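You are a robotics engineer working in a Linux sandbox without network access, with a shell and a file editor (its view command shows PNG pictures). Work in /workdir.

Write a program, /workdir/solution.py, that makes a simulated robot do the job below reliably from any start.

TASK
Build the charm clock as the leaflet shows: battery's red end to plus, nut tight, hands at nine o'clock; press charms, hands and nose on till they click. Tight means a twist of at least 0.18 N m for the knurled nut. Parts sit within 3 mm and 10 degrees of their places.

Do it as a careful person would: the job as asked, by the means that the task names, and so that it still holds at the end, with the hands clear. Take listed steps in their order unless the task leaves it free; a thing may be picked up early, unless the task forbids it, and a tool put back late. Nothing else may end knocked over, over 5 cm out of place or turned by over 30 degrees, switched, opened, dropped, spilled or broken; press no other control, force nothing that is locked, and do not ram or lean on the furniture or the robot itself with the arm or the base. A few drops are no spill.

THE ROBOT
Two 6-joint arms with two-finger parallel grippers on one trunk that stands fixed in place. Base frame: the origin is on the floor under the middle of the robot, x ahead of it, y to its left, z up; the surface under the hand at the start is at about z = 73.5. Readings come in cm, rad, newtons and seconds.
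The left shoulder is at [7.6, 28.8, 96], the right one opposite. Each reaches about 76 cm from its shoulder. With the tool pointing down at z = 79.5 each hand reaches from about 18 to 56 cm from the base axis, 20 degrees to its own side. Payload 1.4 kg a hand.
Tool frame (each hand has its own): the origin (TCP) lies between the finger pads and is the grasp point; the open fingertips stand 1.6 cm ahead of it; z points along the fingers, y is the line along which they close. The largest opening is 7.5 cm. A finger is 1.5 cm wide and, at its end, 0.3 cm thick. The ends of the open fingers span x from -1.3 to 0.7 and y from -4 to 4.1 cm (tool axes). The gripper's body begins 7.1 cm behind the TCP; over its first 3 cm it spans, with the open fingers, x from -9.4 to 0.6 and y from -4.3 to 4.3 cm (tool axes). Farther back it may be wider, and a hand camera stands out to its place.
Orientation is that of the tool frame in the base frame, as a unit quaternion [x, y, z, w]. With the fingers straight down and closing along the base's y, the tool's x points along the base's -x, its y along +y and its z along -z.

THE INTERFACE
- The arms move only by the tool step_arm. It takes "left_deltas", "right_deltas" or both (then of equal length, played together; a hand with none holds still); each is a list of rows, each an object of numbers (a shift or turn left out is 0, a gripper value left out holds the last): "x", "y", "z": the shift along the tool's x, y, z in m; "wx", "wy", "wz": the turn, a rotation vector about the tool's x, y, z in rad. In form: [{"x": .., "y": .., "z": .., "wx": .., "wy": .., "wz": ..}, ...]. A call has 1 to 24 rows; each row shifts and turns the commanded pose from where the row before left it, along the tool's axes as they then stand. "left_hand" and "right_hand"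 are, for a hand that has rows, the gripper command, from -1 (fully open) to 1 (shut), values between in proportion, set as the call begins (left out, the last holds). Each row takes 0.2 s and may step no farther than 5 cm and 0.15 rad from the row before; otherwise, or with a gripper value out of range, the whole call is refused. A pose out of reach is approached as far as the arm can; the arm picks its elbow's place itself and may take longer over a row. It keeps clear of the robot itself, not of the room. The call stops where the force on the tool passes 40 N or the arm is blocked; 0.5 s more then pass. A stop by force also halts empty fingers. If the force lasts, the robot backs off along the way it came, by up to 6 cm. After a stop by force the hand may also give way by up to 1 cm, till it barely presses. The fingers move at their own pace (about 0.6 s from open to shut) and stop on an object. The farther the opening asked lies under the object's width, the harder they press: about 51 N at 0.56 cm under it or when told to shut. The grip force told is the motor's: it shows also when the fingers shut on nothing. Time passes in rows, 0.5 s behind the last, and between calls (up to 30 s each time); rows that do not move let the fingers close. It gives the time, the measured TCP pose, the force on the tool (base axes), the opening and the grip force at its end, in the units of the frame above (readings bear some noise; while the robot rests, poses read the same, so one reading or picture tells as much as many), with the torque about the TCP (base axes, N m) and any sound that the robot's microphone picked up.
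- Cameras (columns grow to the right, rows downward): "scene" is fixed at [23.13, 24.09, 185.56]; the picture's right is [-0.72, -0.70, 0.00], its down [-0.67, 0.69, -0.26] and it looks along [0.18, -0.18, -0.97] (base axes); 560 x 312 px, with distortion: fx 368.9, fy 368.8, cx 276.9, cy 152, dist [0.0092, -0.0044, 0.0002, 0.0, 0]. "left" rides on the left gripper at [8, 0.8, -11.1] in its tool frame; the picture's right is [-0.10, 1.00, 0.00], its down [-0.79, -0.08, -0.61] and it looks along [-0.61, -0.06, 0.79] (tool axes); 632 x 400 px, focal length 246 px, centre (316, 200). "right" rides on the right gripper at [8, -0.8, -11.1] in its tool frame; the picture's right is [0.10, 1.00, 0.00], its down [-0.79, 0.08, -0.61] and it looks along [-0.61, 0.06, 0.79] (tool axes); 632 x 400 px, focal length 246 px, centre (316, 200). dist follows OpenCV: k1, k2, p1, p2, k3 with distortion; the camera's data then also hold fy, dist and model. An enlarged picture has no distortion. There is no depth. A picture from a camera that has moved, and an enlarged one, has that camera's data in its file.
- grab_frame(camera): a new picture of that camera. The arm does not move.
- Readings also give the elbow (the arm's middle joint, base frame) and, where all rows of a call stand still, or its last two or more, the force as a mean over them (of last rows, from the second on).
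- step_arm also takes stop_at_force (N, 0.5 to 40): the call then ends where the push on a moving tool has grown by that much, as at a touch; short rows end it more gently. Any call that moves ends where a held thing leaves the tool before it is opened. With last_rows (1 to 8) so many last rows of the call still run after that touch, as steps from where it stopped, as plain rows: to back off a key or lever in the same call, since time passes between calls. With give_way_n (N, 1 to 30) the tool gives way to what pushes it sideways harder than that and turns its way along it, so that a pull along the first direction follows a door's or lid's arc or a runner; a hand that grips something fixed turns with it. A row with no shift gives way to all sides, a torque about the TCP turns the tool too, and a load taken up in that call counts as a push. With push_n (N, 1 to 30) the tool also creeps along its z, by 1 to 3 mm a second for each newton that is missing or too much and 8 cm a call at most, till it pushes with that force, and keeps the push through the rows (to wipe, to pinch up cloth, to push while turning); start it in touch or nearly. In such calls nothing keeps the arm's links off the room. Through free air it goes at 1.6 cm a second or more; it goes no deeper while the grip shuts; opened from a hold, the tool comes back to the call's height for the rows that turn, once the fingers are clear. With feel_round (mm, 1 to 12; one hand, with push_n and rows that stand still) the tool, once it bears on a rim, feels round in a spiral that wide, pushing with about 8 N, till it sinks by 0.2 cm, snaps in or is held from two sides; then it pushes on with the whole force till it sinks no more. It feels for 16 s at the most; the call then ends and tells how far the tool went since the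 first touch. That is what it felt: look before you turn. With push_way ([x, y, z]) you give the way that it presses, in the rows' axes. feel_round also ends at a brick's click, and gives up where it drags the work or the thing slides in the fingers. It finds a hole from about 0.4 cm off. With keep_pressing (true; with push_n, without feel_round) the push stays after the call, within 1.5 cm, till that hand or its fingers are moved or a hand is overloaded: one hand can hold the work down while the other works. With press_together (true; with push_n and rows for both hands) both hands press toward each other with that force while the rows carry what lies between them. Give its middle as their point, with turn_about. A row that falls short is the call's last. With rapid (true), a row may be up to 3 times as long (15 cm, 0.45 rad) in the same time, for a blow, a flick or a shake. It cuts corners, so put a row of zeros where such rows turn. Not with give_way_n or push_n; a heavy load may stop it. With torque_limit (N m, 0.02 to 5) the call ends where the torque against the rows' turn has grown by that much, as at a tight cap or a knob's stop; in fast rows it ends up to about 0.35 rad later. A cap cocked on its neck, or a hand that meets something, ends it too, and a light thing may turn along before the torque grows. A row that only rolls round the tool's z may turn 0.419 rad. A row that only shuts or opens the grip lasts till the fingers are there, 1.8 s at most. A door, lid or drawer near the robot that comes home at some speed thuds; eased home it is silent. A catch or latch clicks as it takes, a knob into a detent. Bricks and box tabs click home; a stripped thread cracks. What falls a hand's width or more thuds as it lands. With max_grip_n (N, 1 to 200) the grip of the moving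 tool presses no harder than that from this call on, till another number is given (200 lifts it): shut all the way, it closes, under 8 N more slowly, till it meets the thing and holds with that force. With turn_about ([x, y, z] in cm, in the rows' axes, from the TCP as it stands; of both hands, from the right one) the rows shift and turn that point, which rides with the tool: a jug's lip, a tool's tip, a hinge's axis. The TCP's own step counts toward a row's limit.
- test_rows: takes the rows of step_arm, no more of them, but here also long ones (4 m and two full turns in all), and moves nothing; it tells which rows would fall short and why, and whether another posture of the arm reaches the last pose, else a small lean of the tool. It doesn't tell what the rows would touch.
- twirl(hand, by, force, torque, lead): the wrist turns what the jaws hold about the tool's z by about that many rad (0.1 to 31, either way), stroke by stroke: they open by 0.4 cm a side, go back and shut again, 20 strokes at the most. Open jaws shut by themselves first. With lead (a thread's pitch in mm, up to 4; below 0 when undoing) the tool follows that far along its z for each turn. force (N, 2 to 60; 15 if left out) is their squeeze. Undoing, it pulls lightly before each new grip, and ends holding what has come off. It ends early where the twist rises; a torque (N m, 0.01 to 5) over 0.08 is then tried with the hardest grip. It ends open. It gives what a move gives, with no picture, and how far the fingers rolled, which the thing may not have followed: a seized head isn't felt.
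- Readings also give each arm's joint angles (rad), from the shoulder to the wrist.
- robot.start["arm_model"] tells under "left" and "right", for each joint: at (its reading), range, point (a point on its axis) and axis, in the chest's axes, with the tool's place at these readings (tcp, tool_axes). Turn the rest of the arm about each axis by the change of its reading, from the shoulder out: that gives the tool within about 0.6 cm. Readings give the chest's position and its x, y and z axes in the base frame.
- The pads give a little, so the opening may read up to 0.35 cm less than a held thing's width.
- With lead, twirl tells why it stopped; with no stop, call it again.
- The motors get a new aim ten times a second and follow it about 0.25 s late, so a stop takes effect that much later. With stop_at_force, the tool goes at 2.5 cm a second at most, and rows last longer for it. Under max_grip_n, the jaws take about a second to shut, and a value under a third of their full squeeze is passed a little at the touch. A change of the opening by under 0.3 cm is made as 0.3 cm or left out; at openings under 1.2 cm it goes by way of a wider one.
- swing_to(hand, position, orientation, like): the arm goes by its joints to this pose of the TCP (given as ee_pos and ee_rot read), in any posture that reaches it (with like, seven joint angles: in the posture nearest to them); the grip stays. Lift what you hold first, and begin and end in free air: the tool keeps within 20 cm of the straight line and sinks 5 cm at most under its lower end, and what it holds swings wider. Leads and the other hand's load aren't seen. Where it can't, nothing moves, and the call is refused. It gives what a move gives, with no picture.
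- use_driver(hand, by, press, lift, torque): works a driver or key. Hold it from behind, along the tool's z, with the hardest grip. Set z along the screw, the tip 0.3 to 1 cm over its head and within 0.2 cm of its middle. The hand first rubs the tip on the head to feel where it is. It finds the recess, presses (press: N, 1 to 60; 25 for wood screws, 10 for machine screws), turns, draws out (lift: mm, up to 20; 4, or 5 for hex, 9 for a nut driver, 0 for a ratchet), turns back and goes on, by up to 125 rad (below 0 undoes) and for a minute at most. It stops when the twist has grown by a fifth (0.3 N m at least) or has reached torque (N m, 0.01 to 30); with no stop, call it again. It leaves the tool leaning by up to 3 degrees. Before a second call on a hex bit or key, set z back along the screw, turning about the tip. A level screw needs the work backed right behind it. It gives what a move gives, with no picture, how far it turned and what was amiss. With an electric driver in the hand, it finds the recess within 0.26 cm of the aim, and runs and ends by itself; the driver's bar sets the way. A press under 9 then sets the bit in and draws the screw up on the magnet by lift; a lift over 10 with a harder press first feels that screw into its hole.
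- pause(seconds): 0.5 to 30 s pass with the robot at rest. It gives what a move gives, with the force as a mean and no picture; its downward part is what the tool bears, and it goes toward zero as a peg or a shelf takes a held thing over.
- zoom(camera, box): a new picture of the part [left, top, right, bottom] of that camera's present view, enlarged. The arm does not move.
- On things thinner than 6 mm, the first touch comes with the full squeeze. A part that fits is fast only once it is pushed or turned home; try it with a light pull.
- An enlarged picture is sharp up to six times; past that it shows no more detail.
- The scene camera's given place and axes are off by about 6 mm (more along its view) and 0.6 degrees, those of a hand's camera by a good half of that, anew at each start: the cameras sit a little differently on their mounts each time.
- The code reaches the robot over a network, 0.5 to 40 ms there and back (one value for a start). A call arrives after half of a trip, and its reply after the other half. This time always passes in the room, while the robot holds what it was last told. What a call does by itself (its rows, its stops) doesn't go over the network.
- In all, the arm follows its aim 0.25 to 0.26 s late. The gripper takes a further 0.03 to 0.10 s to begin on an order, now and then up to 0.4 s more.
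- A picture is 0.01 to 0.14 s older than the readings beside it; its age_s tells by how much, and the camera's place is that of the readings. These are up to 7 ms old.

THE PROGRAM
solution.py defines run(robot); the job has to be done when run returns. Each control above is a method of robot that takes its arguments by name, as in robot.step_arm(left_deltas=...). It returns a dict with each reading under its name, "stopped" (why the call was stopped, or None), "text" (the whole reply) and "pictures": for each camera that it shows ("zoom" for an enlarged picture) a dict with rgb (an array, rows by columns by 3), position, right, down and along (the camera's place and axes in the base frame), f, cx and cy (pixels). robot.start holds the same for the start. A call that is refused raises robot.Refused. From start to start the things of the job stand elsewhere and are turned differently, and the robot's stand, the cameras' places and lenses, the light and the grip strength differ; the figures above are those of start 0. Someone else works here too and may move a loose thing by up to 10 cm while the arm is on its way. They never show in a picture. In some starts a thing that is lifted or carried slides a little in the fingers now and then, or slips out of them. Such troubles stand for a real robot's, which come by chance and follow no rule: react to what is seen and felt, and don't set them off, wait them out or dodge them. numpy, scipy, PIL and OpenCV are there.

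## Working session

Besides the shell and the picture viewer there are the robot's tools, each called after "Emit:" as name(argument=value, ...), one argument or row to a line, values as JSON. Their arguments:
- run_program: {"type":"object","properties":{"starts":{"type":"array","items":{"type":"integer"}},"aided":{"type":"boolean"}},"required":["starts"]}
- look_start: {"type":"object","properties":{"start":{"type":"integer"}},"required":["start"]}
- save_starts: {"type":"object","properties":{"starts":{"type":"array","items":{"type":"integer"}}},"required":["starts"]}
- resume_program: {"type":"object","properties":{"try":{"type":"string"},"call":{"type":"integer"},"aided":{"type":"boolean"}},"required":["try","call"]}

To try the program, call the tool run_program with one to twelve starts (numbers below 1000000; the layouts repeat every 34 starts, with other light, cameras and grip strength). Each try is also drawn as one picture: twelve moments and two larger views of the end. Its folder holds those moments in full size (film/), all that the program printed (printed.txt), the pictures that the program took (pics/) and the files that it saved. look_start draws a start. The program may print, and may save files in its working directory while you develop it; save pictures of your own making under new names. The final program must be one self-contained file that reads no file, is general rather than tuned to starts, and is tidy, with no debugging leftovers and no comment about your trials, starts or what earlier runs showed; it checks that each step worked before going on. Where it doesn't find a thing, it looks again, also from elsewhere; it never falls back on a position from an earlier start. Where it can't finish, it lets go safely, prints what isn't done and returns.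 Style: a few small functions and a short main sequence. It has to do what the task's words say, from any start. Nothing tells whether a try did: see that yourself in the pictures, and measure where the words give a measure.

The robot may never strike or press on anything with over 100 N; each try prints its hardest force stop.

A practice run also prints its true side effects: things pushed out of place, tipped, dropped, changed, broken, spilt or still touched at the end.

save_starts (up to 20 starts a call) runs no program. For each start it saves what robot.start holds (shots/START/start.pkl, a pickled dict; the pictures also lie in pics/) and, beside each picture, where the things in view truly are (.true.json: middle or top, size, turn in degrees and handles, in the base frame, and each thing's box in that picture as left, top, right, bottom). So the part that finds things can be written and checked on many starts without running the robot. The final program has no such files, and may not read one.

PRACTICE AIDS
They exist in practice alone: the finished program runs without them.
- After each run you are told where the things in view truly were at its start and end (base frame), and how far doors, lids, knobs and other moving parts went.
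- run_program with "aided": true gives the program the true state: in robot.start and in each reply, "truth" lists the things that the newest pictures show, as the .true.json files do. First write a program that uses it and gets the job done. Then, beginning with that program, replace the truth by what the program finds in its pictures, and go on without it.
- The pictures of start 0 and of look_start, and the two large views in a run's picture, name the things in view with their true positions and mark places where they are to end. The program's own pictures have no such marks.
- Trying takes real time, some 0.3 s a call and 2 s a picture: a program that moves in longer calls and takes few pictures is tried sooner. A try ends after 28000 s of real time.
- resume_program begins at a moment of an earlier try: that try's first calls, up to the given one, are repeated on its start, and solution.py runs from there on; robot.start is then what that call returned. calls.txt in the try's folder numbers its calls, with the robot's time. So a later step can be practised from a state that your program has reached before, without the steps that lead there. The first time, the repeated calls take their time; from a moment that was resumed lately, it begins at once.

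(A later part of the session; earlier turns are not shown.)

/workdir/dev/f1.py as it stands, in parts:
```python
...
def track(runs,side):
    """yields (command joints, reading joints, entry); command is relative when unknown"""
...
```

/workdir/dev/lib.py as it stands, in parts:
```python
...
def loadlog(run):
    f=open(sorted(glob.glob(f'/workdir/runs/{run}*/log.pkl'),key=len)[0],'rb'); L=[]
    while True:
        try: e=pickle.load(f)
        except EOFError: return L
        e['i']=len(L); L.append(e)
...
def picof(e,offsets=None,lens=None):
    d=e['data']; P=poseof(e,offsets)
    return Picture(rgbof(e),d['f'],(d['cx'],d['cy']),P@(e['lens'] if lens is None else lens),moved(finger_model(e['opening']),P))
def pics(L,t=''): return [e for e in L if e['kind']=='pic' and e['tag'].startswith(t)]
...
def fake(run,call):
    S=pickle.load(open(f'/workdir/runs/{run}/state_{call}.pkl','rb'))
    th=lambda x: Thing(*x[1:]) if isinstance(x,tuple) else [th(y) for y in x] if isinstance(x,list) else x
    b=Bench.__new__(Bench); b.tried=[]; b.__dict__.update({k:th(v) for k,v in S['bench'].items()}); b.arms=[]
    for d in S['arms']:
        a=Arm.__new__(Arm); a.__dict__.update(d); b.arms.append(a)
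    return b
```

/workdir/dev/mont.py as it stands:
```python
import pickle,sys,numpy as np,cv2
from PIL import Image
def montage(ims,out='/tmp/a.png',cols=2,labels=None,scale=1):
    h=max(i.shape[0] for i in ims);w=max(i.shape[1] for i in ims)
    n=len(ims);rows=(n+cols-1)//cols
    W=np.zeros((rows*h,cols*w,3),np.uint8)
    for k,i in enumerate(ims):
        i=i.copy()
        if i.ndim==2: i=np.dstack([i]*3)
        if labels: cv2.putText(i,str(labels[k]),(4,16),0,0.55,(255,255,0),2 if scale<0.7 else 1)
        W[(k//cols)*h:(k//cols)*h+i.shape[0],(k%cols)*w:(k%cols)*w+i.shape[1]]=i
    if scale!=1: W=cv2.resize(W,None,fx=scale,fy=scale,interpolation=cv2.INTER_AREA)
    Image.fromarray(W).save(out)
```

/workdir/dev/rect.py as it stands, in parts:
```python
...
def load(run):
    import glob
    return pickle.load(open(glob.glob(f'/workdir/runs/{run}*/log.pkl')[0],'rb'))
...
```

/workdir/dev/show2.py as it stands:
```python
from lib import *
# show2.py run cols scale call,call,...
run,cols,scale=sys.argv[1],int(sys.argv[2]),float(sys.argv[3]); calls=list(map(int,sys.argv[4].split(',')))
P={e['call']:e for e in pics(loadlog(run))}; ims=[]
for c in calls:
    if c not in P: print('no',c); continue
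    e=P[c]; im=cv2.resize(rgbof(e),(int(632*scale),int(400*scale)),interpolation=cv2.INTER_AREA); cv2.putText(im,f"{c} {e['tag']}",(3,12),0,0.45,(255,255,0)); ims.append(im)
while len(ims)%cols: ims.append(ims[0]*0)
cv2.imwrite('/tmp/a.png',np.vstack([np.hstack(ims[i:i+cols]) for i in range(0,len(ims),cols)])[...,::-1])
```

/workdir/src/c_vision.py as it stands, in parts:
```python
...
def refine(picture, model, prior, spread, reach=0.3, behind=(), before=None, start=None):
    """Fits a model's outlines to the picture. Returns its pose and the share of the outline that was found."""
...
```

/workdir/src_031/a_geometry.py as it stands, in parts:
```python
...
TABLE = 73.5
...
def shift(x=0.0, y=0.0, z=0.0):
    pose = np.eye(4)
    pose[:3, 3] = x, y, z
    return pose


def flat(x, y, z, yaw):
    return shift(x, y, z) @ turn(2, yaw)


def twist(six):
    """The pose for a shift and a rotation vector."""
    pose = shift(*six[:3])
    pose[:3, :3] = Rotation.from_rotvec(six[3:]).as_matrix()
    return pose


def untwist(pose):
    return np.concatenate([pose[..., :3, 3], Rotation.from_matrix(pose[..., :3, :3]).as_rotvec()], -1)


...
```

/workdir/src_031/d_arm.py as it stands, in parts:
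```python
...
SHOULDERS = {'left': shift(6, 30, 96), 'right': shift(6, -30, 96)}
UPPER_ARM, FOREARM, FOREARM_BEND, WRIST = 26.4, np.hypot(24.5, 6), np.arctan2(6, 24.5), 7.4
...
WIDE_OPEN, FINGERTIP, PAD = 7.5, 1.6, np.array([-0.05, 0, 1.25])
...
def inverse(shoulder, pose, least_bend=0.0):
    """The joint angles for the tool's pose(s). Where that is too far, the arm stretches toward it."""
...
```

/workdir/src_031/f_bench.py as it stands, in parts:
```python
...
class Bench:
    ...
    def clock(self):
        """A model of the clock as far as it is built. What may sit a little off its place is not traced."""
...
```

```bash
cd /workdir; grep -E "cal |seen" runs/031_start9/text.txt | head -40| grep -v round | cut -c1-200; awk -F'[][]' '$2>=322 && $2<=470' runs/031_start9/text.txt | cut -c1-170 | grep -v "screw [123]" | head -90
```

```text
[6] seen 0.89 0.93
[6] cal 1 0.15 [50.78  3.92] [ 0.   -0.24 -0.17 -4.08 -0.69  0.14] [-0.01 -0.01 -0.61  0.07  0.03 -0.13 -0.09 -0.05 -0.92 -0.25  0.16 -0.1  -0.2 ]
[9] seen 0.87 0.99
[9] cal 2 0.27 [51.13  4.49] [-0.    0.08 -0.97 -3.67  1.54  5.16] [ 0.3  -0.43 -0.65 -0.01  0.05 -0.19  0.36 -0.1  -0.96 -0.27  2.56 -0.26 -0.28]
[13] seen 0.93 0.97
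[13] cal 3 0.43 [51.12  4.55] [-0.    0.22 -0.82 -3.87  1.42  5.55] [ 0.25 -0.03 -0.66  0.    0.08  0.2  -0.24 -0.08 -0.96 -0.27  2.8  -0.51 -0.2 ]
[17] seen 0.78 1.0
[17] cal 4 0.46 [51.07  4.71] [ 0.    0.27 -1.13 -3.63  1.42  6.85] [ 0.41 -0.11 -0.68  0.03 -0.02  0.21 -0.17 -0.03 -0.97 -0.28  1.9  -0.53 -0.05]
[21] seen 0.92 0.98
[21] cal 5 0.46 [51.06  4.78] [ 0.    0.44 -1.09 -3.68  1.39  7.16] [ 0.38 -0.08 -0.68  0.04  0.07  0.07 -0.42 -0.02 -0.96 -0.28  1.69 -0.38 -0.06]
[25] seen 0.94 0.99
[25] cal 6 0.44 [51.06  4.81] [ 0.    0.48 -1.02 -3.67  1.35  7.17] [ 0.52 -0.02 -0.67  0.05  0.01  0.03 -0.72 -0.03 -0.95 -0.28  1.67 -0.33 -0.1 ]
[28] seen 0.9 0.88
[28] cal 7 0.65 [51.06  4.71] [ 0.    0.72 -2.05 -2.86  1.4   6.99] [ 0.65  0.51 -0.71  0.04 -0.52 -0.14 -0.75 -0.02 -0.93 -0.27  1.65 -0.36 -0.29]
[31] seen 0.92 1.0
[31] cal 8 0.61 [51.06  4.71] [ 0.    0.7  -2.09 -2.81  1.4   6.99] [ 0.64  0.53 -0.71  0.04 -0.55 -0.14 -0.72 -0.01 -0.93 -0.28  1.64 -0.38 -0.3 ]
[48] seen 0.95 0.99
[48] cal 1 0.08 [51.06  4.71] [-0.08 -0.26 -0.13 -2.7  -0.1  -0.62] [-0.   -0.03 -0.38 -0.1   0.06  0.13 -0.14  0.8  -0.83 -0.2  -0.04 -0.12  0.1 ]
[51] seen None 0.97
[54] seen 0.94 0.97
[54] cal 2 0.12 [51.06  4.71] [-0.03 -0.   -0.19 -3.09 -0.28 -0.67] [-0.01  0.05 -0.43 -0.12  0.47  0.04  0.07  0.82 -0.83 -0.23 -0.39  0.17  0.16]
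[57] seen 0.9 0.91
[57] cal 3 0.31 [51.06  4.71] [-0.38  0.17 -0.74 -2.55 -0.18 -0.45] [-0.1  -0.31 -0.49 -0.07  0.35 -0.02  0.26  0.82 -0.81 -0.23 -0.55 -0.3   0.01]
[60] seen 0.92 0.98
[60] cal 4 0.37 [51.06  4.71] [-0.2  -0.08 -0.65 -2.78 -0.23 -0.6 ] [-0.43 -0.28 -0.48 -0.11  0.49 -0.22  1.    0.81 -0.83 -0.24 -0.25 -0.39  0.07]
[63] seen 0.94 0.94
[63] cal 5 0.43 [51.06  4.71] [-0.21 -0.03 -0.55 -2.8  -0.16 -0.58] [-0.44 -0.31 -0.48 -0.11  0.51 -0.26  0.78  0.82 -0.83 -0.23 -0.13 -0.41  0.11]
[66] seen 0.92 0.98
[66] cal 6 0.4 [51.06  4.71] [-0.26 -0.02 -0.62 -2.77 -0.17 -0.53] [-0.53 -0.14 -0.49 -0.1   0.48 -0.32  0.76  0.81 -0.84 -0.22 -0.26 -0.52  0.19]
[70] seen 0.85 0.97
[70] cal 7 0.4 [51.06  4.71] [-0.26  0.04 -0.72 -2.73 -0.15 -0.54] [-0.57 -0.   -0.49 -0.1   0.47 -0.33  0.74  0.83 -0.84 -0.23 -0.22 -0.53  0.23]
[73] seen 0.93 0.99
[73] cal 8 0.39 [51.06  4.71] [-0.29  0.13 -0.77 -2.76 -0.12 -0.53] [-0.72 -0.12 -0.5  -0.09  0.54 -0.39  0.72  0.85 -0.84 -0.23 -0.2  -0.53  0.22]
[322] clock 0.94 [ 0.02  0.   -0.11 -0.05  0.06  0.17] z -0.14
[322]    MISS nut left aim [0. 0.] miss [ 0.36 -0.39  4.84] tips 0.37
[327] clock 0.88 [ 0.09  0.05  0.09  0.04 -0.09 -0.09] z -0.05
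[328] truth [([50.7, 5.0, 79.2], [78.8, 79.7], -6.0, 0)] [50.97  4.69 78.2 ] -45.26
[331] clock 0.92 [-0.06  0.21 -0.03 -0.01  0.26 -0.08] z -0.08
[334] nut grip 2.48 [ 0.14 -0.17 -0.07]
[336]    >> stopped in row 3 (left hand): the torque grew by the amount asked; the commanded pose is now the measured one
[336] screw 0 -0.05 [ 0.6  -0.51  0.58] 38.31 2.49 -0.7 stopped in row 3 (left hand): the torque grew by the amount 
[340] screw 0 0.02 [-0.19  0.03 -0.22] -43.94 2.48 6.7 None
[341] screw 0 0.03 [-1.17  0.67 -1.71] -98.35 2.48 3.6 None
[346] clock 0.1 [ 0.3  -0.11  0.07 -0.03 -0.11 -1.64] z -0.01
[348] clock 0.92 [-0.14  0.01 -0.34 -1.05  0.59 -0.43] z -0.42
[355] nut grip 2.45 [ 0.1  -0.08  0.43]
[357] screw 0 0.05 [-0.62  0.25 -0.26] -27.07 2.42 7.3 None
[358] screw 0 -0.03 [-1.39  0.66 -1.48] -98.93 2.4 6.2 None
[363] clock 0.08 [ 0.04 -0.07  0.35  0.98 -0.74 -0.23] z -0.07
[365] clock 0.14 [-0.24 -0.01  0.49  0.98 -0.79  0.55] z 0.08
[366] TROUBLE the clock has moved
[370] clock 0.93 [-0.55 -0.74  0.55  1.49 -0.94  0.45] z 0.15
[372] clock 0.11 [-0.39  0.22 -0.15 -0.5   0.08  0.14] z 0.01
[374] clock 0.93 [ 0.4   0.8  -0.1  -0.41  0.24 -0.1 ] z 0.06
[380]    >> stopped in row 5 (left hand): the force on the tool passed its limit at 40 N (the readings are from after the stop); the commanded pose is now the measured on
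[380] TROUBLE the left arm met something: stopped in row 5 (left hand): the force on the tool passed its limit at 40 N (the readings are from after the stop); the command
[384] clock 0.92 [-0.39 -0.84  0.08  0.33 -0.26  0.13] z 0.14
[386] clock 0.58 [-0.25 -0.6  -0.68 -0.68  0.48 -0.37] z -0.54
[389] nut grip 2.42 [ 0.24 -0.48  0.26]
[391] screw 0 0.03 [-0.12 -0.19 -0.13] -23.68 2.39 10.7 None
[392]    >> stopped in row 10 (left hand): the torque grew by the amount asked; the commanded pose is now the measured one
[392] screw 0 -0.08 [ 0.23  0.03 -0.07] -55.43 2.39 2.6 stopped in row 10 (left hand): the torque grew by the amount
[396] screw 0 0.12 [ 0.45 -0.04 -0.09] -104.15 2.39 8.8 None
[397] screw 0 0.13 [ 0.45 -0.01 -0.12] -104.77 2.39 8.0 None
[402] clock 0.92 [ 0.29  0.73  0.47  0.32 -0.26  0.22] z -0.08
[407] nut grip 2.46 [ 0.05 -0.1  -0.11]
[409] screw 0 0.07 [-0.54  0.3  -0.16] -23.61 2.43 10.3 None
[410] screw 0 0.04 [-0.39  0.36 -0.46] -95.46 2.42 5.4 None
[411]    >> stopped in row 3 (left hand): the torque grew by the amount asked; the commanded pose is now the measured one
[411] screw 0 -0.05 [ 0.15  0.02 -0.11] -105.72 2.42 3.4 stopped in row 3 (left hand): the torque grew by the amount 
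[416] clock 0.1 [ 0.17  0.17  0.13  0.04 -0.08  0.73] z 0.05
[418] clock 0.9 [ 0.08  0.52  0.12 -0.04  0.09  0.4 ] z 0.04
[425] nut grip 2.35 [-0.36  0.24  0.75]
[430] screw 0 0.02 [-0.79  0.21 -0.37] -33.6 2.36 7.4 None
[431]    >> stopped in row 21 (left hand): the torque grew by the amount asked; the commanded pose is now the measured one
[431] screw 0 -0.06 [-0.44 -0.06 -1.1 ] -99.9 2.36 0.6 stopped in row 21 (left hand): the torque grew by the amount
[438] clock 0.92 [-0.21  0.06 -0.11 -0.35  0.33  0.04] z -0.07
[445] nut grip 2.39 [ 0.09 -0.13 -0.01]
[448]    >> stopped in row 3 (left hand): the torque grew by the amount asked; the commanded pose is now the measured one
[448] screw 0 -0.04 [ 0.12 -0.12 -0.08] 40.71 2.39 -0.3 stopped in row 3 (left hand): the torque grew by the amount 
[452] screw 0 0.03 [-0.81  0.22 -0.32] -39.59 2.38 7.5 None
[453]    >> stopped in row 3 (left hand): the torque grew by the amount asked; the commanded pose is now the measured one
[453] screw 0 -0.05 [-0.71  0.2  -0.27] -47.91 2.38 -0.2 stopped in row 3 (left hand): the torque grew by the amount 
[457]    >> stopped in row 3 (left hand): the torque grew by the amount asked; the commanded pose is now the measured one
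[457] screw 0 -0.11 [-0.68  0.15 -0.26] -60.53 2.39 -0.2 stopped in row 3 (left hand): the torque grew by the amount 
[461]    >> stopped in row 8 (left hand): the torque grew by the amount asked; the commanded pose is now the measured one
[461] screw 0 -0.03 [-0.11  0.06 -0.13] -93.6 2.39 3.8 stopped in row 8 (left hand): the torque grew by the amount 
[465]    >> stopped in row 1 (left hand): the torque grew by the amount asked; the commanded pose is now the measured one
[465] screw 0 -0.05 [-0.29  0.07 -0.64] -103.9 2.39 2.3 stopped in row 1 (left hand): the torque grew by the amount 
[470] clock 0.32 [-0.27 -0.36 -0.15 -0.   -0.39  0.3 ] z -0.21
```

```bash
cd /workdir/dev; cat > q1.py <<'E'
from lib import *
L=loadlog(sys.argv[1]); lo,hi=int(sys.argv[2]),int(sys.argv[3])
for e in L:
    if lo<=e['call']<=hi:
        if e['kind']=='step':
            r=e['reply']; s=e['side']
            print(e['call'],len(e['rows']),{k:v for k,v in e['options'].items()},'t',r['time'],'q',np.degrees(e['reading']).round(1),'pad',(e['pose']@np.r_[PAD,1])[:3],'F',r[s+'_contact_force'],'w',r[s+'_width'],(r['stopped'] or '')[:40], [l[:90] for l in r['text'].split('\n') if 'joints allow' in l])
        else: print(e['call'],'pic',e['tag'],e['data'].get('age_s'))
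E
python q1.py 031_start9 329 366 | cut -c1-300; python show2.py 031_start9 4 0.6 331,346,348,363,365,370,372,374
```

```text
329 24 {'left_hand': -0.1200000000000001} t 589.4 q [-30.1  69.6  32.5  77.1  17.4  67.6] pad [50.89  5.02 80.24] F [-1.3, 1.4, 0.7] w 4.17  ["left joints allow a turn about the tool's z of: [0.175, -0.873]"]
330 1 {'left_hand': -0.1200000000000001} t 590.1 q [-30.1  69.4  32.8  76.9  17.4  67.6] pad [50.92  5.01 80.26] F [0.4, 0.9, 0.2] w 4.17  ["left joints allow a turn about the tool's z of: [0.175, -0.873]"]
331 pic clock 0.054
332 4 {} t 591.5 q [-30.2  72.5  27.6  79.2  17.5  67.5] pad [51.12  4.85 79.85] F [0.8, -0.6, 0.7] w 4.17  ["left joints allow a turn about the tool's z of: [0.0, -0.873]"]
333 7 {} t 593.4 q [-30.3  72.3  30.2  77.3  17.5  67.4] pad [50.92  4.85 78.86] F [-0.8, 1.2, 1.1] w 4.17  ["left joints allow a turn about the tool's z of: [0.0, -0.873]"]
334 3 {'left_hand': 1.0} t 594.8 q [-30.4  72.9  29.   77.   17.5  67.4] pad [51.33  4.56 78.91] F [0.3, 0.2, 1.7] w 2.48  ["left joints allow a turn about the tool's z of: [0.0, -0.873]"]
335 6 {} t 596.5 q [-30.5  73.8  27.4  78.3  17.6  67.3] pad [51.13  4.57 78.83] F [1.1, -0.3, 9.9] w 2.48  ["left joints allow a turn about the tool's z of: [0.175, -0.873]"]
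336 21 {'torque_limit': 0.12} t 597.7 q [-30.5  67.5  38.6  68.6  17.2  60.2] pad [51.78  4.22 79.49] F [-6.6, 4.3, -0.7] w 2.49 stopped in row 3 (left hand): the torque ["left joints allow a turn about the tool's z of: [0.349, -0.873]"]
337 5 {} t 599.2 q [-30.3  68.4  38.3  69.7  16.2  57.5] pad [51.08  4.6  78.75] F [-4.0, 1.6, 5.4] w 2.48  ["left joints allow a turn about the tool's z of: [0.349, -1.047]"]
338 5 {} t 600.8 q [-30.1  66.8  41.4  67.   15.3  53.4] pad [51.03  4.67 78.76] F [-0.6, -0.3, 4.5] w 2.48  ["left joints allow a turn about the tool's z of: [0.524, -1.047]"]
339 5 {} t 602.3 q [-30.1  65.7  43.7  64.8  14.7  49.7] pad [51.    4.67 78.75] F [-1.2, -0.2, 4.0] w 2.48  ["left joints allow a turn about the tool's z of: [2.967, -1.047]"]
340 21 {'torque_limit': 0.12} t 607.4 q [-27.7  58.4  58.8  48.4  -7.3 -22.2] pad [50.99  4.76 78.69] F [-2.6, -0.1, 6.7] w 2.48  ["left joints allow a turn about the tool's z of: [1.571, -2.443]"]
341 16 {'torque_limit': 0.12} t 611.3 q [-26.1  74.6  29.4  78.6 -20.8 -78.9] pad [50.01  5.4  77.2 ] F [-3.7, 0.1, 3.6] w 2.48  ["left joints allow a turn about the tool's z of: [0.524, 0.0]"]
342 3 {} t 612.4 q [-26.1  74.8  26.1  78.1 -20.8 -78.9] pad [51.38  4.73 78.46] F [4.9, -1.5, 2.1] w 2.48  ["left joints allow a turn about the tool's z of: [0.524, 0.0]"]
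343 3 {'left_hand': -0.1200000000000001} t 613.7 q [-26.1  74.7  25.4  76.9 -20.8 -78.8] pad [52.12  4.36 78.93] F [3.3, -2.5, 4.2] w 4.15  ["left joints allow a turn about the tool's z of: [0.524, 0.0]"]
344 24 {} t 619.0 q [-29.3  61.5  49.7  61.7  11.   34.9] pad [50.13  5.47 79.74] F [-2.3, 1.9, 0.7] w 4.17  ["left joints allow a turn about the tool's z of: [2.793, -1.396]"]
345 10 {} t 621.5 q [-30.2  77.3  22.4  86.4  17.3  67.7] pad [49.03  6.02 77.9 ] F [2.7, -0.7, -1.2] w 4.17  ["left joints allow a turn about the tool's z of: [0.0, -0.873]"]
346 pic clock 0.028
347 4 {} t 623.0 q [-30.2  77.1  21.3  83.5  17.3  68. ] pad [50.55  5.13 78.52] F [3.7, -1.5, 2.0] w 4.18  ["left joints allow a turn about the tool's z of: [0.0, -0.873]"]
348 pic clock 0.052
349 4 {} t 624.4 q [-30.2  72.   28.1  78.6  17.3  67.4] pad [51.24  4.72 80.05] F [-1.7, 1.2, -3.6] w 4.18  ["left joints allow a turn about the tool's z of: [0.0, -0.873]"]
350 7 {} t 626.4 q [-30.2  71.9  30.9  78.1  17.5  66.9] pad [50.48  5.24 78.87] F [-3.7, 1.4, 1.9] w 4.17  ["left joints allow a turn about the tool's z of: [0.175, -0.873]"]
351 4 {} t 627.7 q [-30.2  75.1  24.3  81.8  17.6  67.1] pad [50.65  5.16 78.91] F [3.2, -1.9, 4.6] w 4.17  ["left joints allow a turn about the tool's z of: [0.0, -0.873]"]
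352 7 {} t 629.6 q [-30.2  71.6  30.6  76.6  17.6  67.3] pad [51.26  4.82 79.25] F [-3.0, 1.2, -0.1] w 4.17  ["left joints allow a turn about the tool's z of: [0.175, -0.873]"]
353 4 {} t 630.9 q [-30.2  74.3  26.3  79.2  17.6  67.4] pad [51.21  4.86 78.85] F [1.3, -1.7, 3.2] w 4.17  ["left joints allow a turn about the tool's z of: [0.0, -0.873]"]
354 7 {} t 632.8 q [-30.2  73.8  26.   78.9  17.6  67. ] pad [51.48  4.7  79.39] F [2.1, -0.3, -0.4] w 4.17  ["left joints allow a turn about the tool's z of: [0.0, -0.873]"]
355 3 {'left_hand': 1.0} t 634.1 q [-30.2  72.8  28.8  77.2  17.6  66.8] pad [51.39  4.74 79.08] F [-2.1, -0.5, 0.9] w 2.45  ["left joints allow a turn about the tool's z of: [0.0, -0.873]"]
356 6 {} t 635.9 q [-30.2  71.7  31.2  76.4  17.5  66.7] pad [51.09  4.91 78.98] F [-2.7, 2.8, 5.7] w 2.45  ["left joints allow a turn about the tool's z of: [0.175, -0.873]"]
357 21 {'torque_limit': 0.12} t 641.0 q [-28.3  58.8  57.4  50.4  -1.2  -5.8] pad [50.66  5.08 78.82] F [-0.6, 0.0, 7.3] w 2.42  ["left joints allow a turn about the tool's z of: [1.92, -2.269]"]
358 21 {'torque_limit': 0.12} t 646.3 q [-26.1  74.3  28.9  79.6 -20.7 -79.5] pad [49.89  5.49 77.6 ] F [2.4, -2.1, 6.2] w 2.4  ["left joints allow a turn about the tool's z of: [0.524, -0.175]"]
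359 3 {} t 647.4 q [-26.1  73.2  28.4  77.6 -20.8 -79.5] pad [51.16  4.82 78.85] F [1.1, -1.0, 5.3] w 2.39  ["left joints allow a turn about the tool's z of: [0.524, 0.0]"]
360 3 {'left_hand': -0.1200000000000001} t 648.8 q [-26.1  72.7  29.4  78.  -21.1 -79.4] pad [50.69  4.93 78.82] F [0.6, -0.3, 4.2] w 4.19  ["left joints allow a turn about the tool's z of: [0.524, 0.0]"]
361 24 {} t 654.1 q [-29.3  62.3  50.2  60.7  11.   34.4] pad [50.08  5.52 78.8 ] F [-0.9, 1.3, 0.2] w 4.19  ["left joints allow a turn about the tool's z of: [2.793, -1.396]"]
362 10 {} t 656.6 q [-30.1  78.7  22.5  84.9  17.3  66.8] pad [49.18  6.1  76.57] F [1.8, -1.8, -0.2] w 4.19  ["left joints allow a turn about the tool's z of: [0.0, -0.873]"]
363 pic clock 0.028
364 4 {} t 658.0 q [-30.1  78.2  21.7  83.1  17.3  66.9] pad [50.28  5.45 77.37] F [3.2, -2.1, 1.2] w 4.19  ["left joints allow a turn about the tool's z of: [0.0, -0.873]"]
365 pic clock 0.042
366 4 {} t 659.5 q [-30.1  76.4  21.8  80.6  17.4  67.2] pad [51.69  4.64 78.95] F [4.6, -1.4, 4.9] w 4.17  ["left joints allow a turn about the tool's z of: [0.0, -0.873]"]
```

View /tmp/a.png

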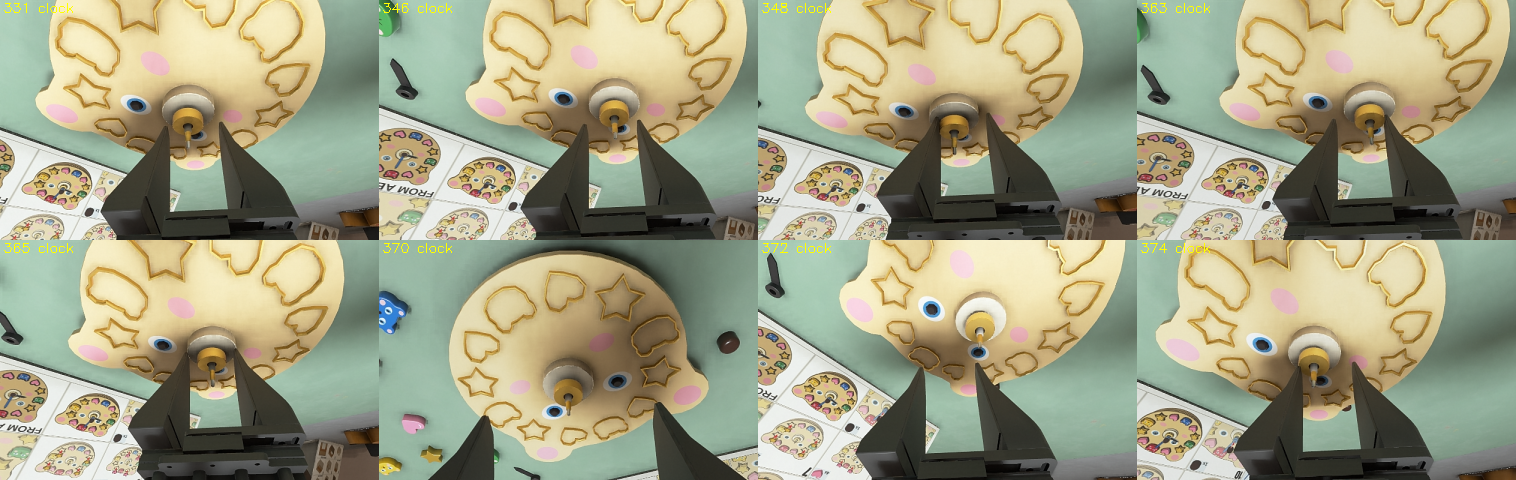

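```bash
cd /workdir/dev; cat > q2.py <<'E'
from lib import *
def ee(r,s):
    P=shift(*r[s+'_ee_pos']); P[:3,:3]=Rotation.from_quat(r[s+'_ee_rot']).as_matrix(); return P
out=[]
for run in [f'031_start{s}' for s in (0,1,5,9,10,11,12,13)]:
    L=loadlog(run); C={}; s0=int(run.split('start')[1])
    st=pickle.load(open(f'/workdir/shots/{s0}/start.pkl','rb'))
    for s in('left','right'): C[s]=ee(st,s)
    for e in L:
        if e['kind']!='step': continue
        s=e['side']; r=e['reply']; Q=[inverse(SHOULDERS[s],C[s])]
        for row in e['rows']:
            C[s]=C[s]@twist([100*row.get(k,0) for k in 'xyz']+[row.get(k,0) for k in('wx','wy','wz')]); Q.append(inverse(SHOULDERS[s],C[s]))
        M=ee(r,s); q=inverse(SHOULDERS[s],M)
        if r['stopped'] or 'now the measured' in r['text']: C[s]=M; continue
        out.append(dict(run=run,call=e['call'],side=s,Q=np.array(Q),q=q,C=C[s],M=M,F=r[s+'_contact_force'],t=r['time'],w=r[s+'_width']))
pickle.dump(out,open('/tmp/track.pkl','wb'))
E
python q2.py; cat > q3.py <<'E'
from lib import *
O=pickle.load(open('/tmp/track.pkl','rb'))
O=[o for o in O if abs(o['F'][2])<5]
bend=np.array([o['Q'][-1][2]-FOREARM_BEND for o in O]); err=np.array([abs(o['Q'][-1]-o['q'])[1:4].max() for o in O]); pe=np.array([norm(((o['C']-o['M'])@np.r_[PAD,1])[:3]) for o in O])
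for lo,hi in zip([0,.15,.2,.25,.3,.35,.4,.5,.6,.8,1.2],[.15,.2,.25,.3,.35,.4,.5,.6,.8,1.2,3]):
    m=(bend>=lo)&(bend<hi)
    if m.sum(): print(lo,hi,m.sum(),'joint err deg',np.degrees(np.percentile(err[m],[50,90,99,100])),'pad',np.percentile(pe[m],[50,90,99,100]))
for o in O:
    if o['run']=='031_start9' and (338<o['call']<352 or 109<o['call']<124):
        print(o['call'],len(o['Q'])-1,'cmd',np.degrees(o['Q'][-1][1:4]).round(1),'meas',np.degrees(o['q'][1:4]).round(1),'elbow cmd',np.degrees(o['Q'][:,2])[-9:].round(0))
E
python q3.py
```

```text
0 0.15 19 joint err deg [3.38 6.92 8.02 8.07] pad [0.82 3.3  3.55 3.58]
0.15 0.2 37 joint err deg [ 2.17  4.9  10.06 10.78] pad [0.73 2.26 5.23 6.04]
0.2 0.25 74 joint err deg [1.91 4.6  5.88 6.93] pad [0.53 1.76 3.66 4.27]
0.25 0.3 82 joint err deg [1.67 4.54 6.05 6.4 ] pad [0.64 1.91 3.44 5.66]
0.3 0.35 72 joint err deg [2.03 4.51 8.61 9.48] pad [0.62 1.7  2.62 3.3 ]
0.35 0.4 95 joint err deg [1.55 5.19 7.86 8.93] pad [0.77 1.71 2.43 2.49]
0.4 0.5 333 joint err deg [1.54 4.22 6.07 8.39] pad [0.9  1.6  2.43 3.62]
0.5 0.6 575 joint err deg [1.22 3.05 5.09 5.8 ] pad [0.79 1.47 2.36 3.17]
0.6 0.8 1007 joint err deg [1.09 2.49 4.12 5.47] pad [0.75 1.51 2.51 3.23]
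0.8 1.2 1261 joint err deg [0.97 1.71 2.66 4.26] pad [0.62 1.21 2.43 3.32]
1.2 3 1243 joint err deg [0.81 1.5  2.5  3.06] pad [0.48 0.99 1.7  2.25]
110 24 cmd [10.8 94.  74.2] meas [11.5 93.3 73.9] elbow cmd [89. 89. 90. 90. 91. 92. 92. 93. 94.]
111 4 cmd [ 7.7 95.8 80.2] meas [ 8.1 95.3 79.8] elbow cmd [94. 95. 96. 96. 96.]
112 22 cmd [73.2 36.6 41.3] meas [72.6 35.3 42.3] elbow cmd [49. 46. 43. 40. 37. 37. 37. 37. 37.]
115 9 cmd [38.  71.1 50.4] meas [38.5 73.2 49.4] elbow cmd [37. 37. 44. 50. 57. 64. 71. 71. 71.]
117 12 cmd [59.7 37.7 81.8] meas [58.1 40.1 80.3] elbow cmd [58. 55. 52. 49. 45. 42. 38. 38. 38.]
119 14 cmd [71.6 41.6 36.9] meas [70.1 43.9 36.3] elbow cmd [35. 34. 34. 33. 33. 36. 42. 42. 42.]
121 7 cmd [76.2 38.3 34. ] meas [75.5 38.6 35.4] elbow cmd [42. 41. 41. 41. 40. 39. 38. 38.]
122 7 cmd [76.3 42.2 30.6] meas [74.8 42.8 30.1] elbow cmd [38. 39. 40. 41. 42. 42. 42. 42.]
339 5 cmd [67.  46.  63.8] meas [65.7 43.7 64.8] elbow cmd [44. 44. 45. 46. 46. 46.]
341 16 cmd [75.  32.1 76.1] meas [74.6 29.4 78.6] elbow cmd [51. 50. 48. 46. 44. 42. 39. 36. 32.]
342 3 cmd [74.6 29.3 78.7] meas [74.8 26.1 78.1] elbow cmd [32. 31. 30. 29.]
343 3 cmd [74.6 29.3 78.7] meas [74.7 25.4 76.9] elbow cmd [29. 29. 29. 29.]
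344 24 cmd [62.6 50.1 62.7] meas [61.5 49.7 61.7] elbow cmd [57. 57. 56. 56. 55. 54. 53. 52. 50.]
345 10 cmd [75.5 26.8 84.5] meas [77.3 22.4 86.4] elbow cmd [47. 45. 43. 41. 38. 35. 30. 27. 27.]
347 4 cmd [75.5 26.8 84.5] meas [77.1 21.3 83.5] elbow cmd [27. 27. 27. 27. 27.]
349 4 cmd [71.9 29.2 81.6] meas [72.  28.1 78.6] elbow cmd [27. 27. 28. 29. 29.]
350 7 cmd [73.4 32.4 78.9] meas [71.9 30.9 78.1] elbow cmd [29. 30. 31. 32. 32. 32. 32. 32.]
351 4 cmd [74.3 29.4 80.5] meas [75.1 24.3 81.8] elbow cmd [32. 31. 30. 29. 29.]
```

```bash
cd /workdir/dev; ls ../runs/031_start9/*.pkl | tr '\n' ' '; cat > q4.py <<'E'
from lib import *
L=loadlog('031_start9'); b=fake('031_start9',754)
base=flat(50.97,4.75,TABLE,np.radians(-90))
import re
for e in pics(L,'clock'):
    if 325<e['call']<420:
        p=picof(e); tr=[t for t in e['truth'] if 'dial' in t['name']][0]
        T=flat(*tr['centre'][:2],TABLE,np.radians(tr['yaw']))
        best=max((refine(p,b.clock(),T@shift(x,y,z),(2,2,2,0.1,0.1,0.1),1.5) for x in(-1,1) for y in(-1,1) for z in (-1,1)),key=lambda f:f[1])
        true_tool=T@inv(best[0])@e['pose']
        print(e['call'],round(best[1],2),'dial',tr['centre'],tr['yaw'],tr['tilt'],'pad by reading',(e['pose']@np.r_[PAD,1])[:3],'true',(true_tool@np.r_[PAD,1])[:3],'rot',np.degrees(untwist(inv(e['pose'])@true_tool)[3:]).round(1), round(e['data']['age_s'],2))
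E
python q4.py
```

```text
../runs/031_start9/log.pkl ../runs/031_start9/state_1028.pkl ../runs/031_start9/state_1059.pkl ../runs/031_start9/state_109.pkl ../runs/031_start9/state_1119.pkl ../runs/031_start9/state_1146.pkl ../runs/031_start9/state_1202.pkl ../runs/031_start9/state_1281.pkl ../runs/031_start9/state_1362.pkl ../runs/031_start9/state_1400.pkl ../runs/031_start9/state_1466.pkl ../runs/031_start9/state_1515.pkl ../runs/031_start9/state_1566.pkl ../runs/031_start9/state_1637.pkl ../runs/031_start9/state_223.pkl ../runs/031_start9/state_296.pkl ../runs/031_start9/state_754.pkl ../runs/031_start9/state_85.pkl ../runs/031_start9/state_887.pkl ../runs/031_start9/state_955.pkl ../runs/031_start9/state_982.pkl 327 0.83 dial [50.7, 5.0, 77.4] -90.0 0 pad by reading [50.62  4.97 82.36] true [50.35  5.28 82.42] rot [-0.   0.1 -0.2] 0.04
331 0.92 dial [50.7, 5.0, 77.4] -90.0 0 pad by reading [50.92  5.01 80.26] true [50.44  5.28 80.33] rot [-0.   0.2 -0.3] 0.05
346 0.17 dial [50.9, 5.1, 77.4] -90.0 0 pad by reading [49.03  6.02 77.9 ] true [48.28  7.57 79.09] rot [ 1.6 -1.1  2.5] 0.03
348 0.92 dial [50.9, 5.1, 77.4] -90.0 0 pad by reading [50.55  5.13 78.52] true [50.15  5.4  78.92] rot [ 1.  -0.1 -1.1] 0.05
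363 0.29 dial [50.6, 5.3, 77.4] -90.0 0 pad by reading [49.18  6.1  76.57] true [50.57  7.11 76.3 ] rot [-1.8 -8.   0.4] 0.03
365 0.91 dial [50.6, 5.3, 77.4] -90.0 0 pad by reading [50.28  5.45 77.37] true [50.69  5.21 78.89] rot [ 3.  -0.8 -1.7] 0.04
370 0.93 dial [50.2, 5.6, 77.4] -90.0 0 pad by reading [42.75 10.35 90.9 ] true [42.6  10.41 90.83] rot [ 0.   0.6 -0.3] 0.04
372 0.16 dial [50.2, 5.6, 77.4] -90.0 0 pad by reading [50.64  5.9  80.3 ] true [49.89  7.28 80.65] rot [ 0.2 -0.   2.4] 0.05
374 0.93 dial [50.2, 5.6, 77.4] -90.0 0 pad by reading [50.71  5.85 80.21] true [49.64  6.42 80.15] rot [-0.1  0.1 -0.4] 0.04
384 0.91 dial [50.2, 5.6, 77.4] -90.0 0 pad by reading [42.82 10.71 91.39] true [42.69 10.78 91.33] rot [-0.1  0.5 -0.3] 0.03
386 0.93 dial [50.2, 5.6, 77.4] -90.0 0 pad by reading [51.01  5.64 81.48] true [51.16  5.56 82.31] rot [ 1.6 -0.2 -0.9] 0.03
402 0.92 dial [50.2, 5.7, 77.4] -90.0 0 pad by reading [49.94  5.94 79.84] true [49.57  6.25 79.92] rot [-0.1  0.1 -0.4] 0.03
416 0.92 dial [50.1, 5.9, 77.4] -90.0 0 pad by reading [50.15  5.98 79.78] true [51.04  5.55 81.63] rot [ 3.9 -0.8 -1. ] 0.05
418 0.9 dial [50.1, 5.9, 77.4] -90.0 0 pad by reading [50.49  5.79 79.6 ] true [49.5   6.4  79.56] rot [ 0.1  0.1 -0.1] 0.03
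```

```bash
cd /workdir; grep -E "MISS dial" runs/029_start*/text.txt runs/031_start*/text.txt | sed 's/runs.//; s/.text.txt//' | cut -c1-110; awk -F'[][]' '$2>=232 && $2<=296' runs/031_start9/text.txt | cut -c1-150
```

```text
029_start0:[156]    MISS dial left aim [0. 0.] miss [-0.3   0.35 -1.34] tool [-0.16 -0.43 -1.34]
029_start1:[173]    MISS dial left aim [0. 0.] miss [-0.2   0.48 -1.24] tool [-0.42 -0.31 -1.24]
029_start10:[153]    MISS dial left aim [0. 0.] miss [ 2.45 -2.02 51.6 ] tool [ 1.36  2.87 51.6 ]
029_start10:[165]    MISS dial left aim [0. 0.] miss [-0.46  0.06 -0.7 ] tool [ 0.06 -0.46 -0.7 ]
029_start12:[163]    MISS dial left aim [0. 0.] miss [-2.92  1.04 50.23] tool [-0.21 -3.1  50.23]
029_start12:[179]    MISS dial left aim [0. 0.] miss [ 0.91 -0.4  -1.13] tool [ 0.14  0.98 -1.13]
029_start4:[147]    MISS dial left aim [0. 0.] miss [ 0.13 -0.25 -0.36] tool [ 0.15  0.24 -0.36]
029_start5:[182]    MISS dial left aim [0. 0.] miss [ 0.11  0.24 -0.23] tool [ 0.26 -0.04 -0.23]
029_start6:[133]    MISS dial left aim [0. 0.] miss [ 0.06  0.3  -1.25] tool [-0.31 -0.01 -1.25]
029_start7:[165]    MISS dial left aim [0. 0.] miss [-0.32  0.35 -1.61] tool [-0.15 -0.45 -1.61]
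029_start8:[148]    MISS dial left aim [0. 0.] miss [-1.65 -2.37 51.43] tool [ 2.85  0.47 51.43]
029_start8:[157]    MISS dial left aim [0. 0.] miss [-1.43 -2.79 50.46] tool [ 3.    0.93 50.46]
029_start8:[165]    MISS dial left aim [-2.7  1.3] miss [-2.67  0.83 45.48] tool [ 1.27 -2.49 45.48]
029_start8:[175]    MISS dial left aim [ 1.87 -2.35] miss [ 1.46 -3.16 51.38] tool [ 1.26  3.25 51.38]
029_start8:[190]    MISS dial left aim [-0.67  2.92] miss [ 0.34  2.07 -0.38] tool [-1.72 -1.2  -0.38]
029_start9:[346]    MISS dial left aim [0. 0.] miss [ 0.45  0.22 -1.59] tool [ 0.28  0.42 -1.59]
031_start0:[169]    MISS dial left aim [0. 0.] miss [ 0.07 -0.43 -1.28] tips 1.07
031_start1:[163]    MISS dial left aim [0. 0.] miss [ 0.84  0.31 -1.02] tips 0.73
031_start10:[167]    MISS dial left aim [0. 0.] miss [-0.23 -0.03 -0.57] tips 0.81
031_start11:[198]    MISS dial left aim [0. 0.] miss [ 0.81  1.72 -0.45] tips 0.8
031_start12:[169]    MISS dial left aim [0. 0.] miss [-0.92  0.7  -0.9 ] tips 0.75
031_start13:[243]    MISS dial left aim [0. 0.] miss [ 0.04  0.83 -0.88] tips 0.83
031_start5:[212]    MISS dial left aim [0. 0.] miss [ 2.53  0.35 44.64] tips 0.8
031_start5:[225]    MISS dial left aim [0. 0.] miss [-0.06 -0.39 -1.13] tips 0.8
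031_start9:[239]    MISS dial left aim [0. 0.] miss [-3.31  3.24 52.58] tips 0.94
031_start9:[249]    MISS dial left aim [0. 0.] miss [-0.76  0.08 41.56] tips 0.92
031_start9:[260]    MISS dial left aim [-2.7  1.3] miss [ 2.01 -0.48 46.89] tips 0.92
031_start9:[268]    MISS dial left aim [ 1.87 -2.35] miss [ 5.44 -5.63 53.1 ] tips 0.91
031_start9:[290]    MISS dial left aim [-0.67  2.92] miss [ 0.36  2.7  -0.48] tips 0.92
[232] held dial [0.91] [-0.04 -0.01  0.01  0.06  0.2   0.12] 4.51
[232]    grasp error [-0.05 -0.01  0.04] tips 0.94
[235] held dial [0.91] [-0.    0.   -0.   -0.02 -0.    0.01] 4.51
[236]    near [-3.1 -2.2 53.6 -0.5  0.7  0.3] F [0.1, 0.2, 1.3] 
[237]    down [-3.  -2.3 53.2 -0.3  0.5  0.1] F [-0.6, 1.7, 1.3] 
[238]    down [-3.1 -3.5 52.7 -0.1  0.4  0.1] F [0.0, 0.7, 5.2] 
[239]    touch [-3.  -3.4 52.6 -0.2  0.5  0.1] F [-1.6, 1.7, 6.9] 
[239]    MISS dial left aim [0. 0.] miss [-3.31  3.24 52.58] tips 0.94
[243] held dial [0.92] [ 0.    0.    0.03  0.08 -0.03  0.03] 4.51
[244]    near [-0.5  2.  60.6  0.7 -0.2  0.3] F [-3.0, 1.1, -2.4] 
[245]    down [ 0.8  4.7 63.5  1.2 -0.4  0.2] F [-1.7, 1.0, -2.0] 
[246]    down [-0.7 -2.1 55.2 -0.4  0.2 -0.2] F [0.0, 0.5, -1.2] 
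[247]    down [ 1.6  1.9 53.2  0.6 -0.4  0. ] F [0.7, -0.4, -2.1] 
[248]    down [ 2.   1.5 52.7  0.6 -0.2  0. ] F [0.6, 0.0, -1.7] 
[249]    touch [ 0.1 -0.8 41.6 -0.2  0.4 -0.2] F [0.3, 0.7, -0.6] 
[249]    MISS dial left aim [0. 0.] miss [-0.76  0.08 41.56] tips 0.92
[253] held dial [0.91] [-0.   -0.    0.   -0.01  0.02  0.01] 4.51
[254]    near [-0.7  0.1 55.  -0.1 -0.1  0.1] F [-3.1, 0.9, -3.1] 
[255]    down [ 0.8  7.1 59.7  1.8 -0.4  0.1] F [0.5, 0.2, -1.5] 
[256]    down [-0.9  0.3 53.5  0.2  0.3  0.1] F [-0.1, 0.3, -0.4] 
[257]    down [ 2.7  3.4 48.8  0.5 -0.4 -0. ] F [-0.2, -0.5, -0.9] 
[258]    down [ 2.7  3.8 47.3  0.9 -0.3 -0. ] F [1.3, 0.4, -2.8] 
[259]    down [ 3.   4.9 47.1  1.2 -0.4 -0. ] F [1.0, -0.3, -1.4] 
[260]    touch [ 0.7  2.  46.9  1.3 -0.5  0.1] F [1.2, -2.1, 1.1] 
[260]    MISS dial left aim [-2.7  1.3] miss [ 2.01 -0.48 46.89] tips 0.92
[264] held dial [0.93] [-0.   -0.    0.    0.    0.01  0.02] 4.51
[265]    near [-1.6 -0.4 54.5 -0.4  0.2  0.2] F [-0.3, 0.8, -1.0] 
[266]    down [ 3.8  4.3 55.3  1.4 -0.7 -0.1] F [3.1, -1.9, -1.9] 
[267]    down [ 4.2  4.9 53.8  1.2 -0.9 -0.1] F [-0.6, -0.3, 0.6] 
[268]    touch [ 5.8  5.4 53.1  1.  -0.9 -0.1] F [-1.6, -0.3, 5.8] 
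[268]    MISS dial left aim [ 1.87 -2.35] miss [ 5.44 -5.63 53.1 ] tips 0.91
[272] held dial [0.93] [-0.   -0.   -0.   -0.01  0.05  0.01] 4.51
[273]    near [-1.8  0.2 64.8  0.7  0.1  0.3] F [-2.6, 1.4, -1.4] 
[274]    down [ 1.1  2.  60.5  0.2 -0.2 -0.4] F [-0.3, 0.4, -1.4] 
[275]    down [-0.1  2.  55.3  0.4  0.  -0.1] F [0.1, 1.1, -2.0] 
[276]    down [ 0.7  2.9 55.2  0.7 -0.3  0.5] F [0.7, -0.8, -1.1] 
[277]    down [-0.7  0.6 45.3  0.   0.1  0.3] F [0.4, -0.1, -1.3] 
[278]    down [ 0.1  1.9 41.9  0.5 -0.1 -0.3] F [0.3, -0.4, -2.2] 
[279]    down [ 0.4  1.1 34.  -0.1  0.1 -0.1] F [-1.2, 1.4, -2.0] 
[280]    down [ 1.1  2.3 32.6  0.3 -0.1  0.2] F [0.7, 0.6, -0.7] 
[281]    down [ 1.1  2.6 29.8  0.6 -0.3 -0.2] F [1.7, -0.2, -0.9] 
[282]    down [ 1.8  2.4 27.7  0.6 -0.3  0. ] F [0.1, -0.1, -1.3] 
[283]    down [ 1.1  1.2 20.8  0.2 -0.1  0. ] F [-0.4, 0.5, -1.1] 
[284]    down [ 1.6  2.1 18.7  0.3 -0.2 -0. ] F [0.4, -0.3, -1.3] 
[285]    down [ 1.7  2.3 17.5  0.3 -0.2 -0.1] F [0.3, -0.8, -2.0] 
[286]    down [ 1.7  2.3 13.5  0.6 -0.3 -0. ] F [0.9, -0.7, -1.3] 
[287]    down [ 1.3  1.8  9.8  0.4 -0.2 -0.1] F [-1.7, 0.0, -2.1] 
[288]    down [ 1.1  1.4  6.9  0.4 -0.2 -0.1] F [0.1, -0.4, -1.3] 
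[289]    down [ 1.   1.2 -0.2  0.4 -0.2 -0. ] F [1.1, -0.9, 0.2] 
[290]    touch [-2.7  0.3 -0.5  0.2  0.   0.1] F [1.1, -0.5, 4.1] 
[290]    MISS dial left aim [-0.67  2.92] miss [ 0.36  2.7  -0.48] tips 0.92
[295] clock 0.9 [-0.17  0.1   0.09  0.14  0.14  0.08] z -0.05
[296] truth [([50.8, 5.0, 77.4], [76.6, 78.3], -90.0, 0)] [51.04  4.65 76.51] -90.28
[296] SNAP dial
[296] STEP 2 nut
[296] route nut [36.23 15.86] 0.42 left final pitch 18.0 width 2.5
```

```bash
cd /workdir/dev; cat > q5.py <<'E'
from lib import *
O=pickle.load(open('/tmp/track.pkl','rb'))
for o in O:
    if o['run']=='031_start9' and (234<o['call']<260):
        print(o['call'],len(o['Q'])-1,'cmd',np.degrees(o['Q'][-1][:5]).round(1),'dcmd',np.degrees(o['Q'][-1]-o['Q'][0])[:5].round(1),'meas',np.degrees(o['q'][:5]).round(1),'C-M',np.degrees(o['Q'][-1]-o['q'])[:5].round(1))
E
python q5.py
```

```text
236 5 cmd [-27.5  63.3  41.6  68.9 -15.1] dcmd [-0.5  0.9  3.  -3.1 -0.1] meas [-27.3  64.3  36.4  72.2 -15.1] C-M [-0.3 -1.   5.2 -3.3  0. ]
237 6 cmd [-27.7  61.6  43.7  66.2 -15.6] dcmd [-0.1 -1.7  2.1 -2.7 -0.5] meas [-27.3  63.4  38.2  71.  -15.3] C-M [-0.4 -1.8  5.6 -4.8 -0.3]
238 6 cmd [-27.8  63.1  44.3  66.2 -16. ] dcmd [-0.1  1.5  0.6  0.  -0.4] meas [-27.3  62.4  40.3  69.7 -15.2] C-M [-0.4  0.7  4.1 -3.5 -0.7]
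239 4 cmd [-27.8  64.3  44.7  66.5 -15.8] dcmd [0.  1.1 0.4 0.2 0.2] meas [-27.3  62.7  39.6  70.1 -15.2] C-M [-0.4  1.5  5.1 -3.7 -0.5]
240 4 cmd [-27.8  63.1  44.3  66.1 -16. ] dcmd [-0.  -1.2 -0.4 -0.3 -0.2] meas [-27.4  64.   38.5  70.1 -15.3] C-M [-0.3 -0.9  5.8 -4.  -0.7]
241 8 cmd [-27.8  61.1  35.9  76.9 -16. ] dcmd [-0.  -2.  -8.4 10.8  0. ] meas [-27.5  65.1  29.3  80.3 -15.4] C-M [-0.3 -4.   6.7 -3.3 -0.5]
242 4 cmd [-26.7  63.2  37.8  71.9 -16.2] dcmd [ 1.1  2.1  1.9 -5.  -0.3] meas [-27.   65.2  32.2  75.4 -16. ] C-M [ 0.3 -2.   5.6 -3.5 -0.2]
244 5 cmd [-26.8  61.2  40.6  68.8 -14.9] dcmd [-0.2 -2.   2.8 -3.1  1.4] meas [-26.9  63.5  36.5  71.4 -15.4] C-M [ 0.1 -2.3  4.1 -2.6  0.5]
245 6 cmd [-27.5  62.5  39.8  68.8 -15.6] dcmd [-0.6  1.2 -0.8  0.  -0.7] meas [-27.2  64.1  34.7  72.1 -15.4] C-M [-0.3 -1.6  5.1 -3.2 -0.2]
246 6 cmd [-27.7  63.   40.4  70.4 -15.8] dcmd [-0.2  0.6  0.5  1.5 -0.2] meas [-27.4  64.4  35.8  72.4 -15.7] C-M [-0.3 -1.4  4.5 -2.1 -0.1]
247 6 cmd [-27.7  61.   41.9  67.5 -15.8] dcmd [-0.  -2.   1.6 -2.9  0.1] meas [-27.4  63.7  37.8  69.9 -15.7] C-M [-0.3 -2.7  4.1 -2.4 -0.1]
248 6 cmd [-27.6  62.4  42.6  67.  -15.6] dcmd [ 0.   1.4  0.6 -0.4  0.2] meas [-27.5  63.7  37.8  69.9 -15.5] C-M [-0.2 -1.3  4.7 -2.9 -0.1]
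249 4 cmd [-27.6  63.5  43.   67.3 -15.3] dcmd [0.  1.1 0.4 0.3 0.2] meas [-27.5  64.5  38.7  69.3 -15.3] C-M [-0.2 -1.   4.3 -2.  -0. ]
250 4 cmd [-27.6  62.4  42.6  66.9 -15.6] dcmd [-0.  -1.2 -0.4 -0.4 -0.2] meas [-27.5  64.6  38.4  69.3 -15.4] C-M [-0.2 -2.2  4.1 -2.3 -0.2]
251 8 cmd [-27.6  59.9  33.9  77.9 -15.6] dcmd [ 0.  -2.5 -8.7 10.9 -0. ] meas [-27.4  63.8  26.1  81.  -15.4] C-M [-0.3 -3.9  7.8 -3.1 -0.2]
252 6 cmd [-27.2  63.6  37.2  72.3 -15.8] dcmd [ 0.4  3.7  3.3 -5.6 -0.3] meas [-27.3  65.   33.   75.1 -15.3] C-M [ 0.1 -1.4  4.2 -2.8 -0.5]
254 5 cmd [-26.7  60.2  42.6  67.8 -16.1] dcmd [ 0.5 -3.4  5.4 -4.4 -0.3] meas [-26.9  62.7  39.3  70.3 -15.8] C-M [ 0.2 -2.5  3.3 -2.4 -0.3]
255 6 cmd [-27.5  60.1  44.3  66.1 -14.9] dcmd [-0.8 -0.1  1.8 -1.8  1.3] meas [-27.2  61.9  39.9  68.6 -15.2] C-M [-0.3 -1.8  4.4 -2.5  0.3]
256 6 cmd [-27.7  61.7  44.3  68.  -15.6] dcmd [-0.2  1.6 -0.1  1.9 -0.7] meas [-27.4  62.3  40.4  69.4 -15.3] C-M [-0.3 -0.6  3.8 -1.4 -0.3]
257 6 cmd [-27.7  62.   44.5  65.8 -16. ] dcmd [-0.   0.3  0.3 -2.2 -0.4] meas [-27.4  63.   40.2  68.3 -15.8] C-M [-0.3 -1.   4.3 -2.5 -0.2]
258 6 cmd [-27.7  60.2  45.7  64.7 -14.9] dcmd [ 0.  -1.8  1.2 -1.1  1.2] meas [-27.5  62.6  41.3  67.3 -15.4] C-M [-0.2 -2.4  4.4 -2.6  0.5]
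259 6 cmd [-26.7  59.9  46.   63.9 -15.6] dcmd [ 0.9 -0.2  0.3 -0.8 -0.8] meas [-27.2  62.4  41.7  66.7 -15.4] C-M [ 0.4 -2.5  4.3 -2.9 -0.2]
```

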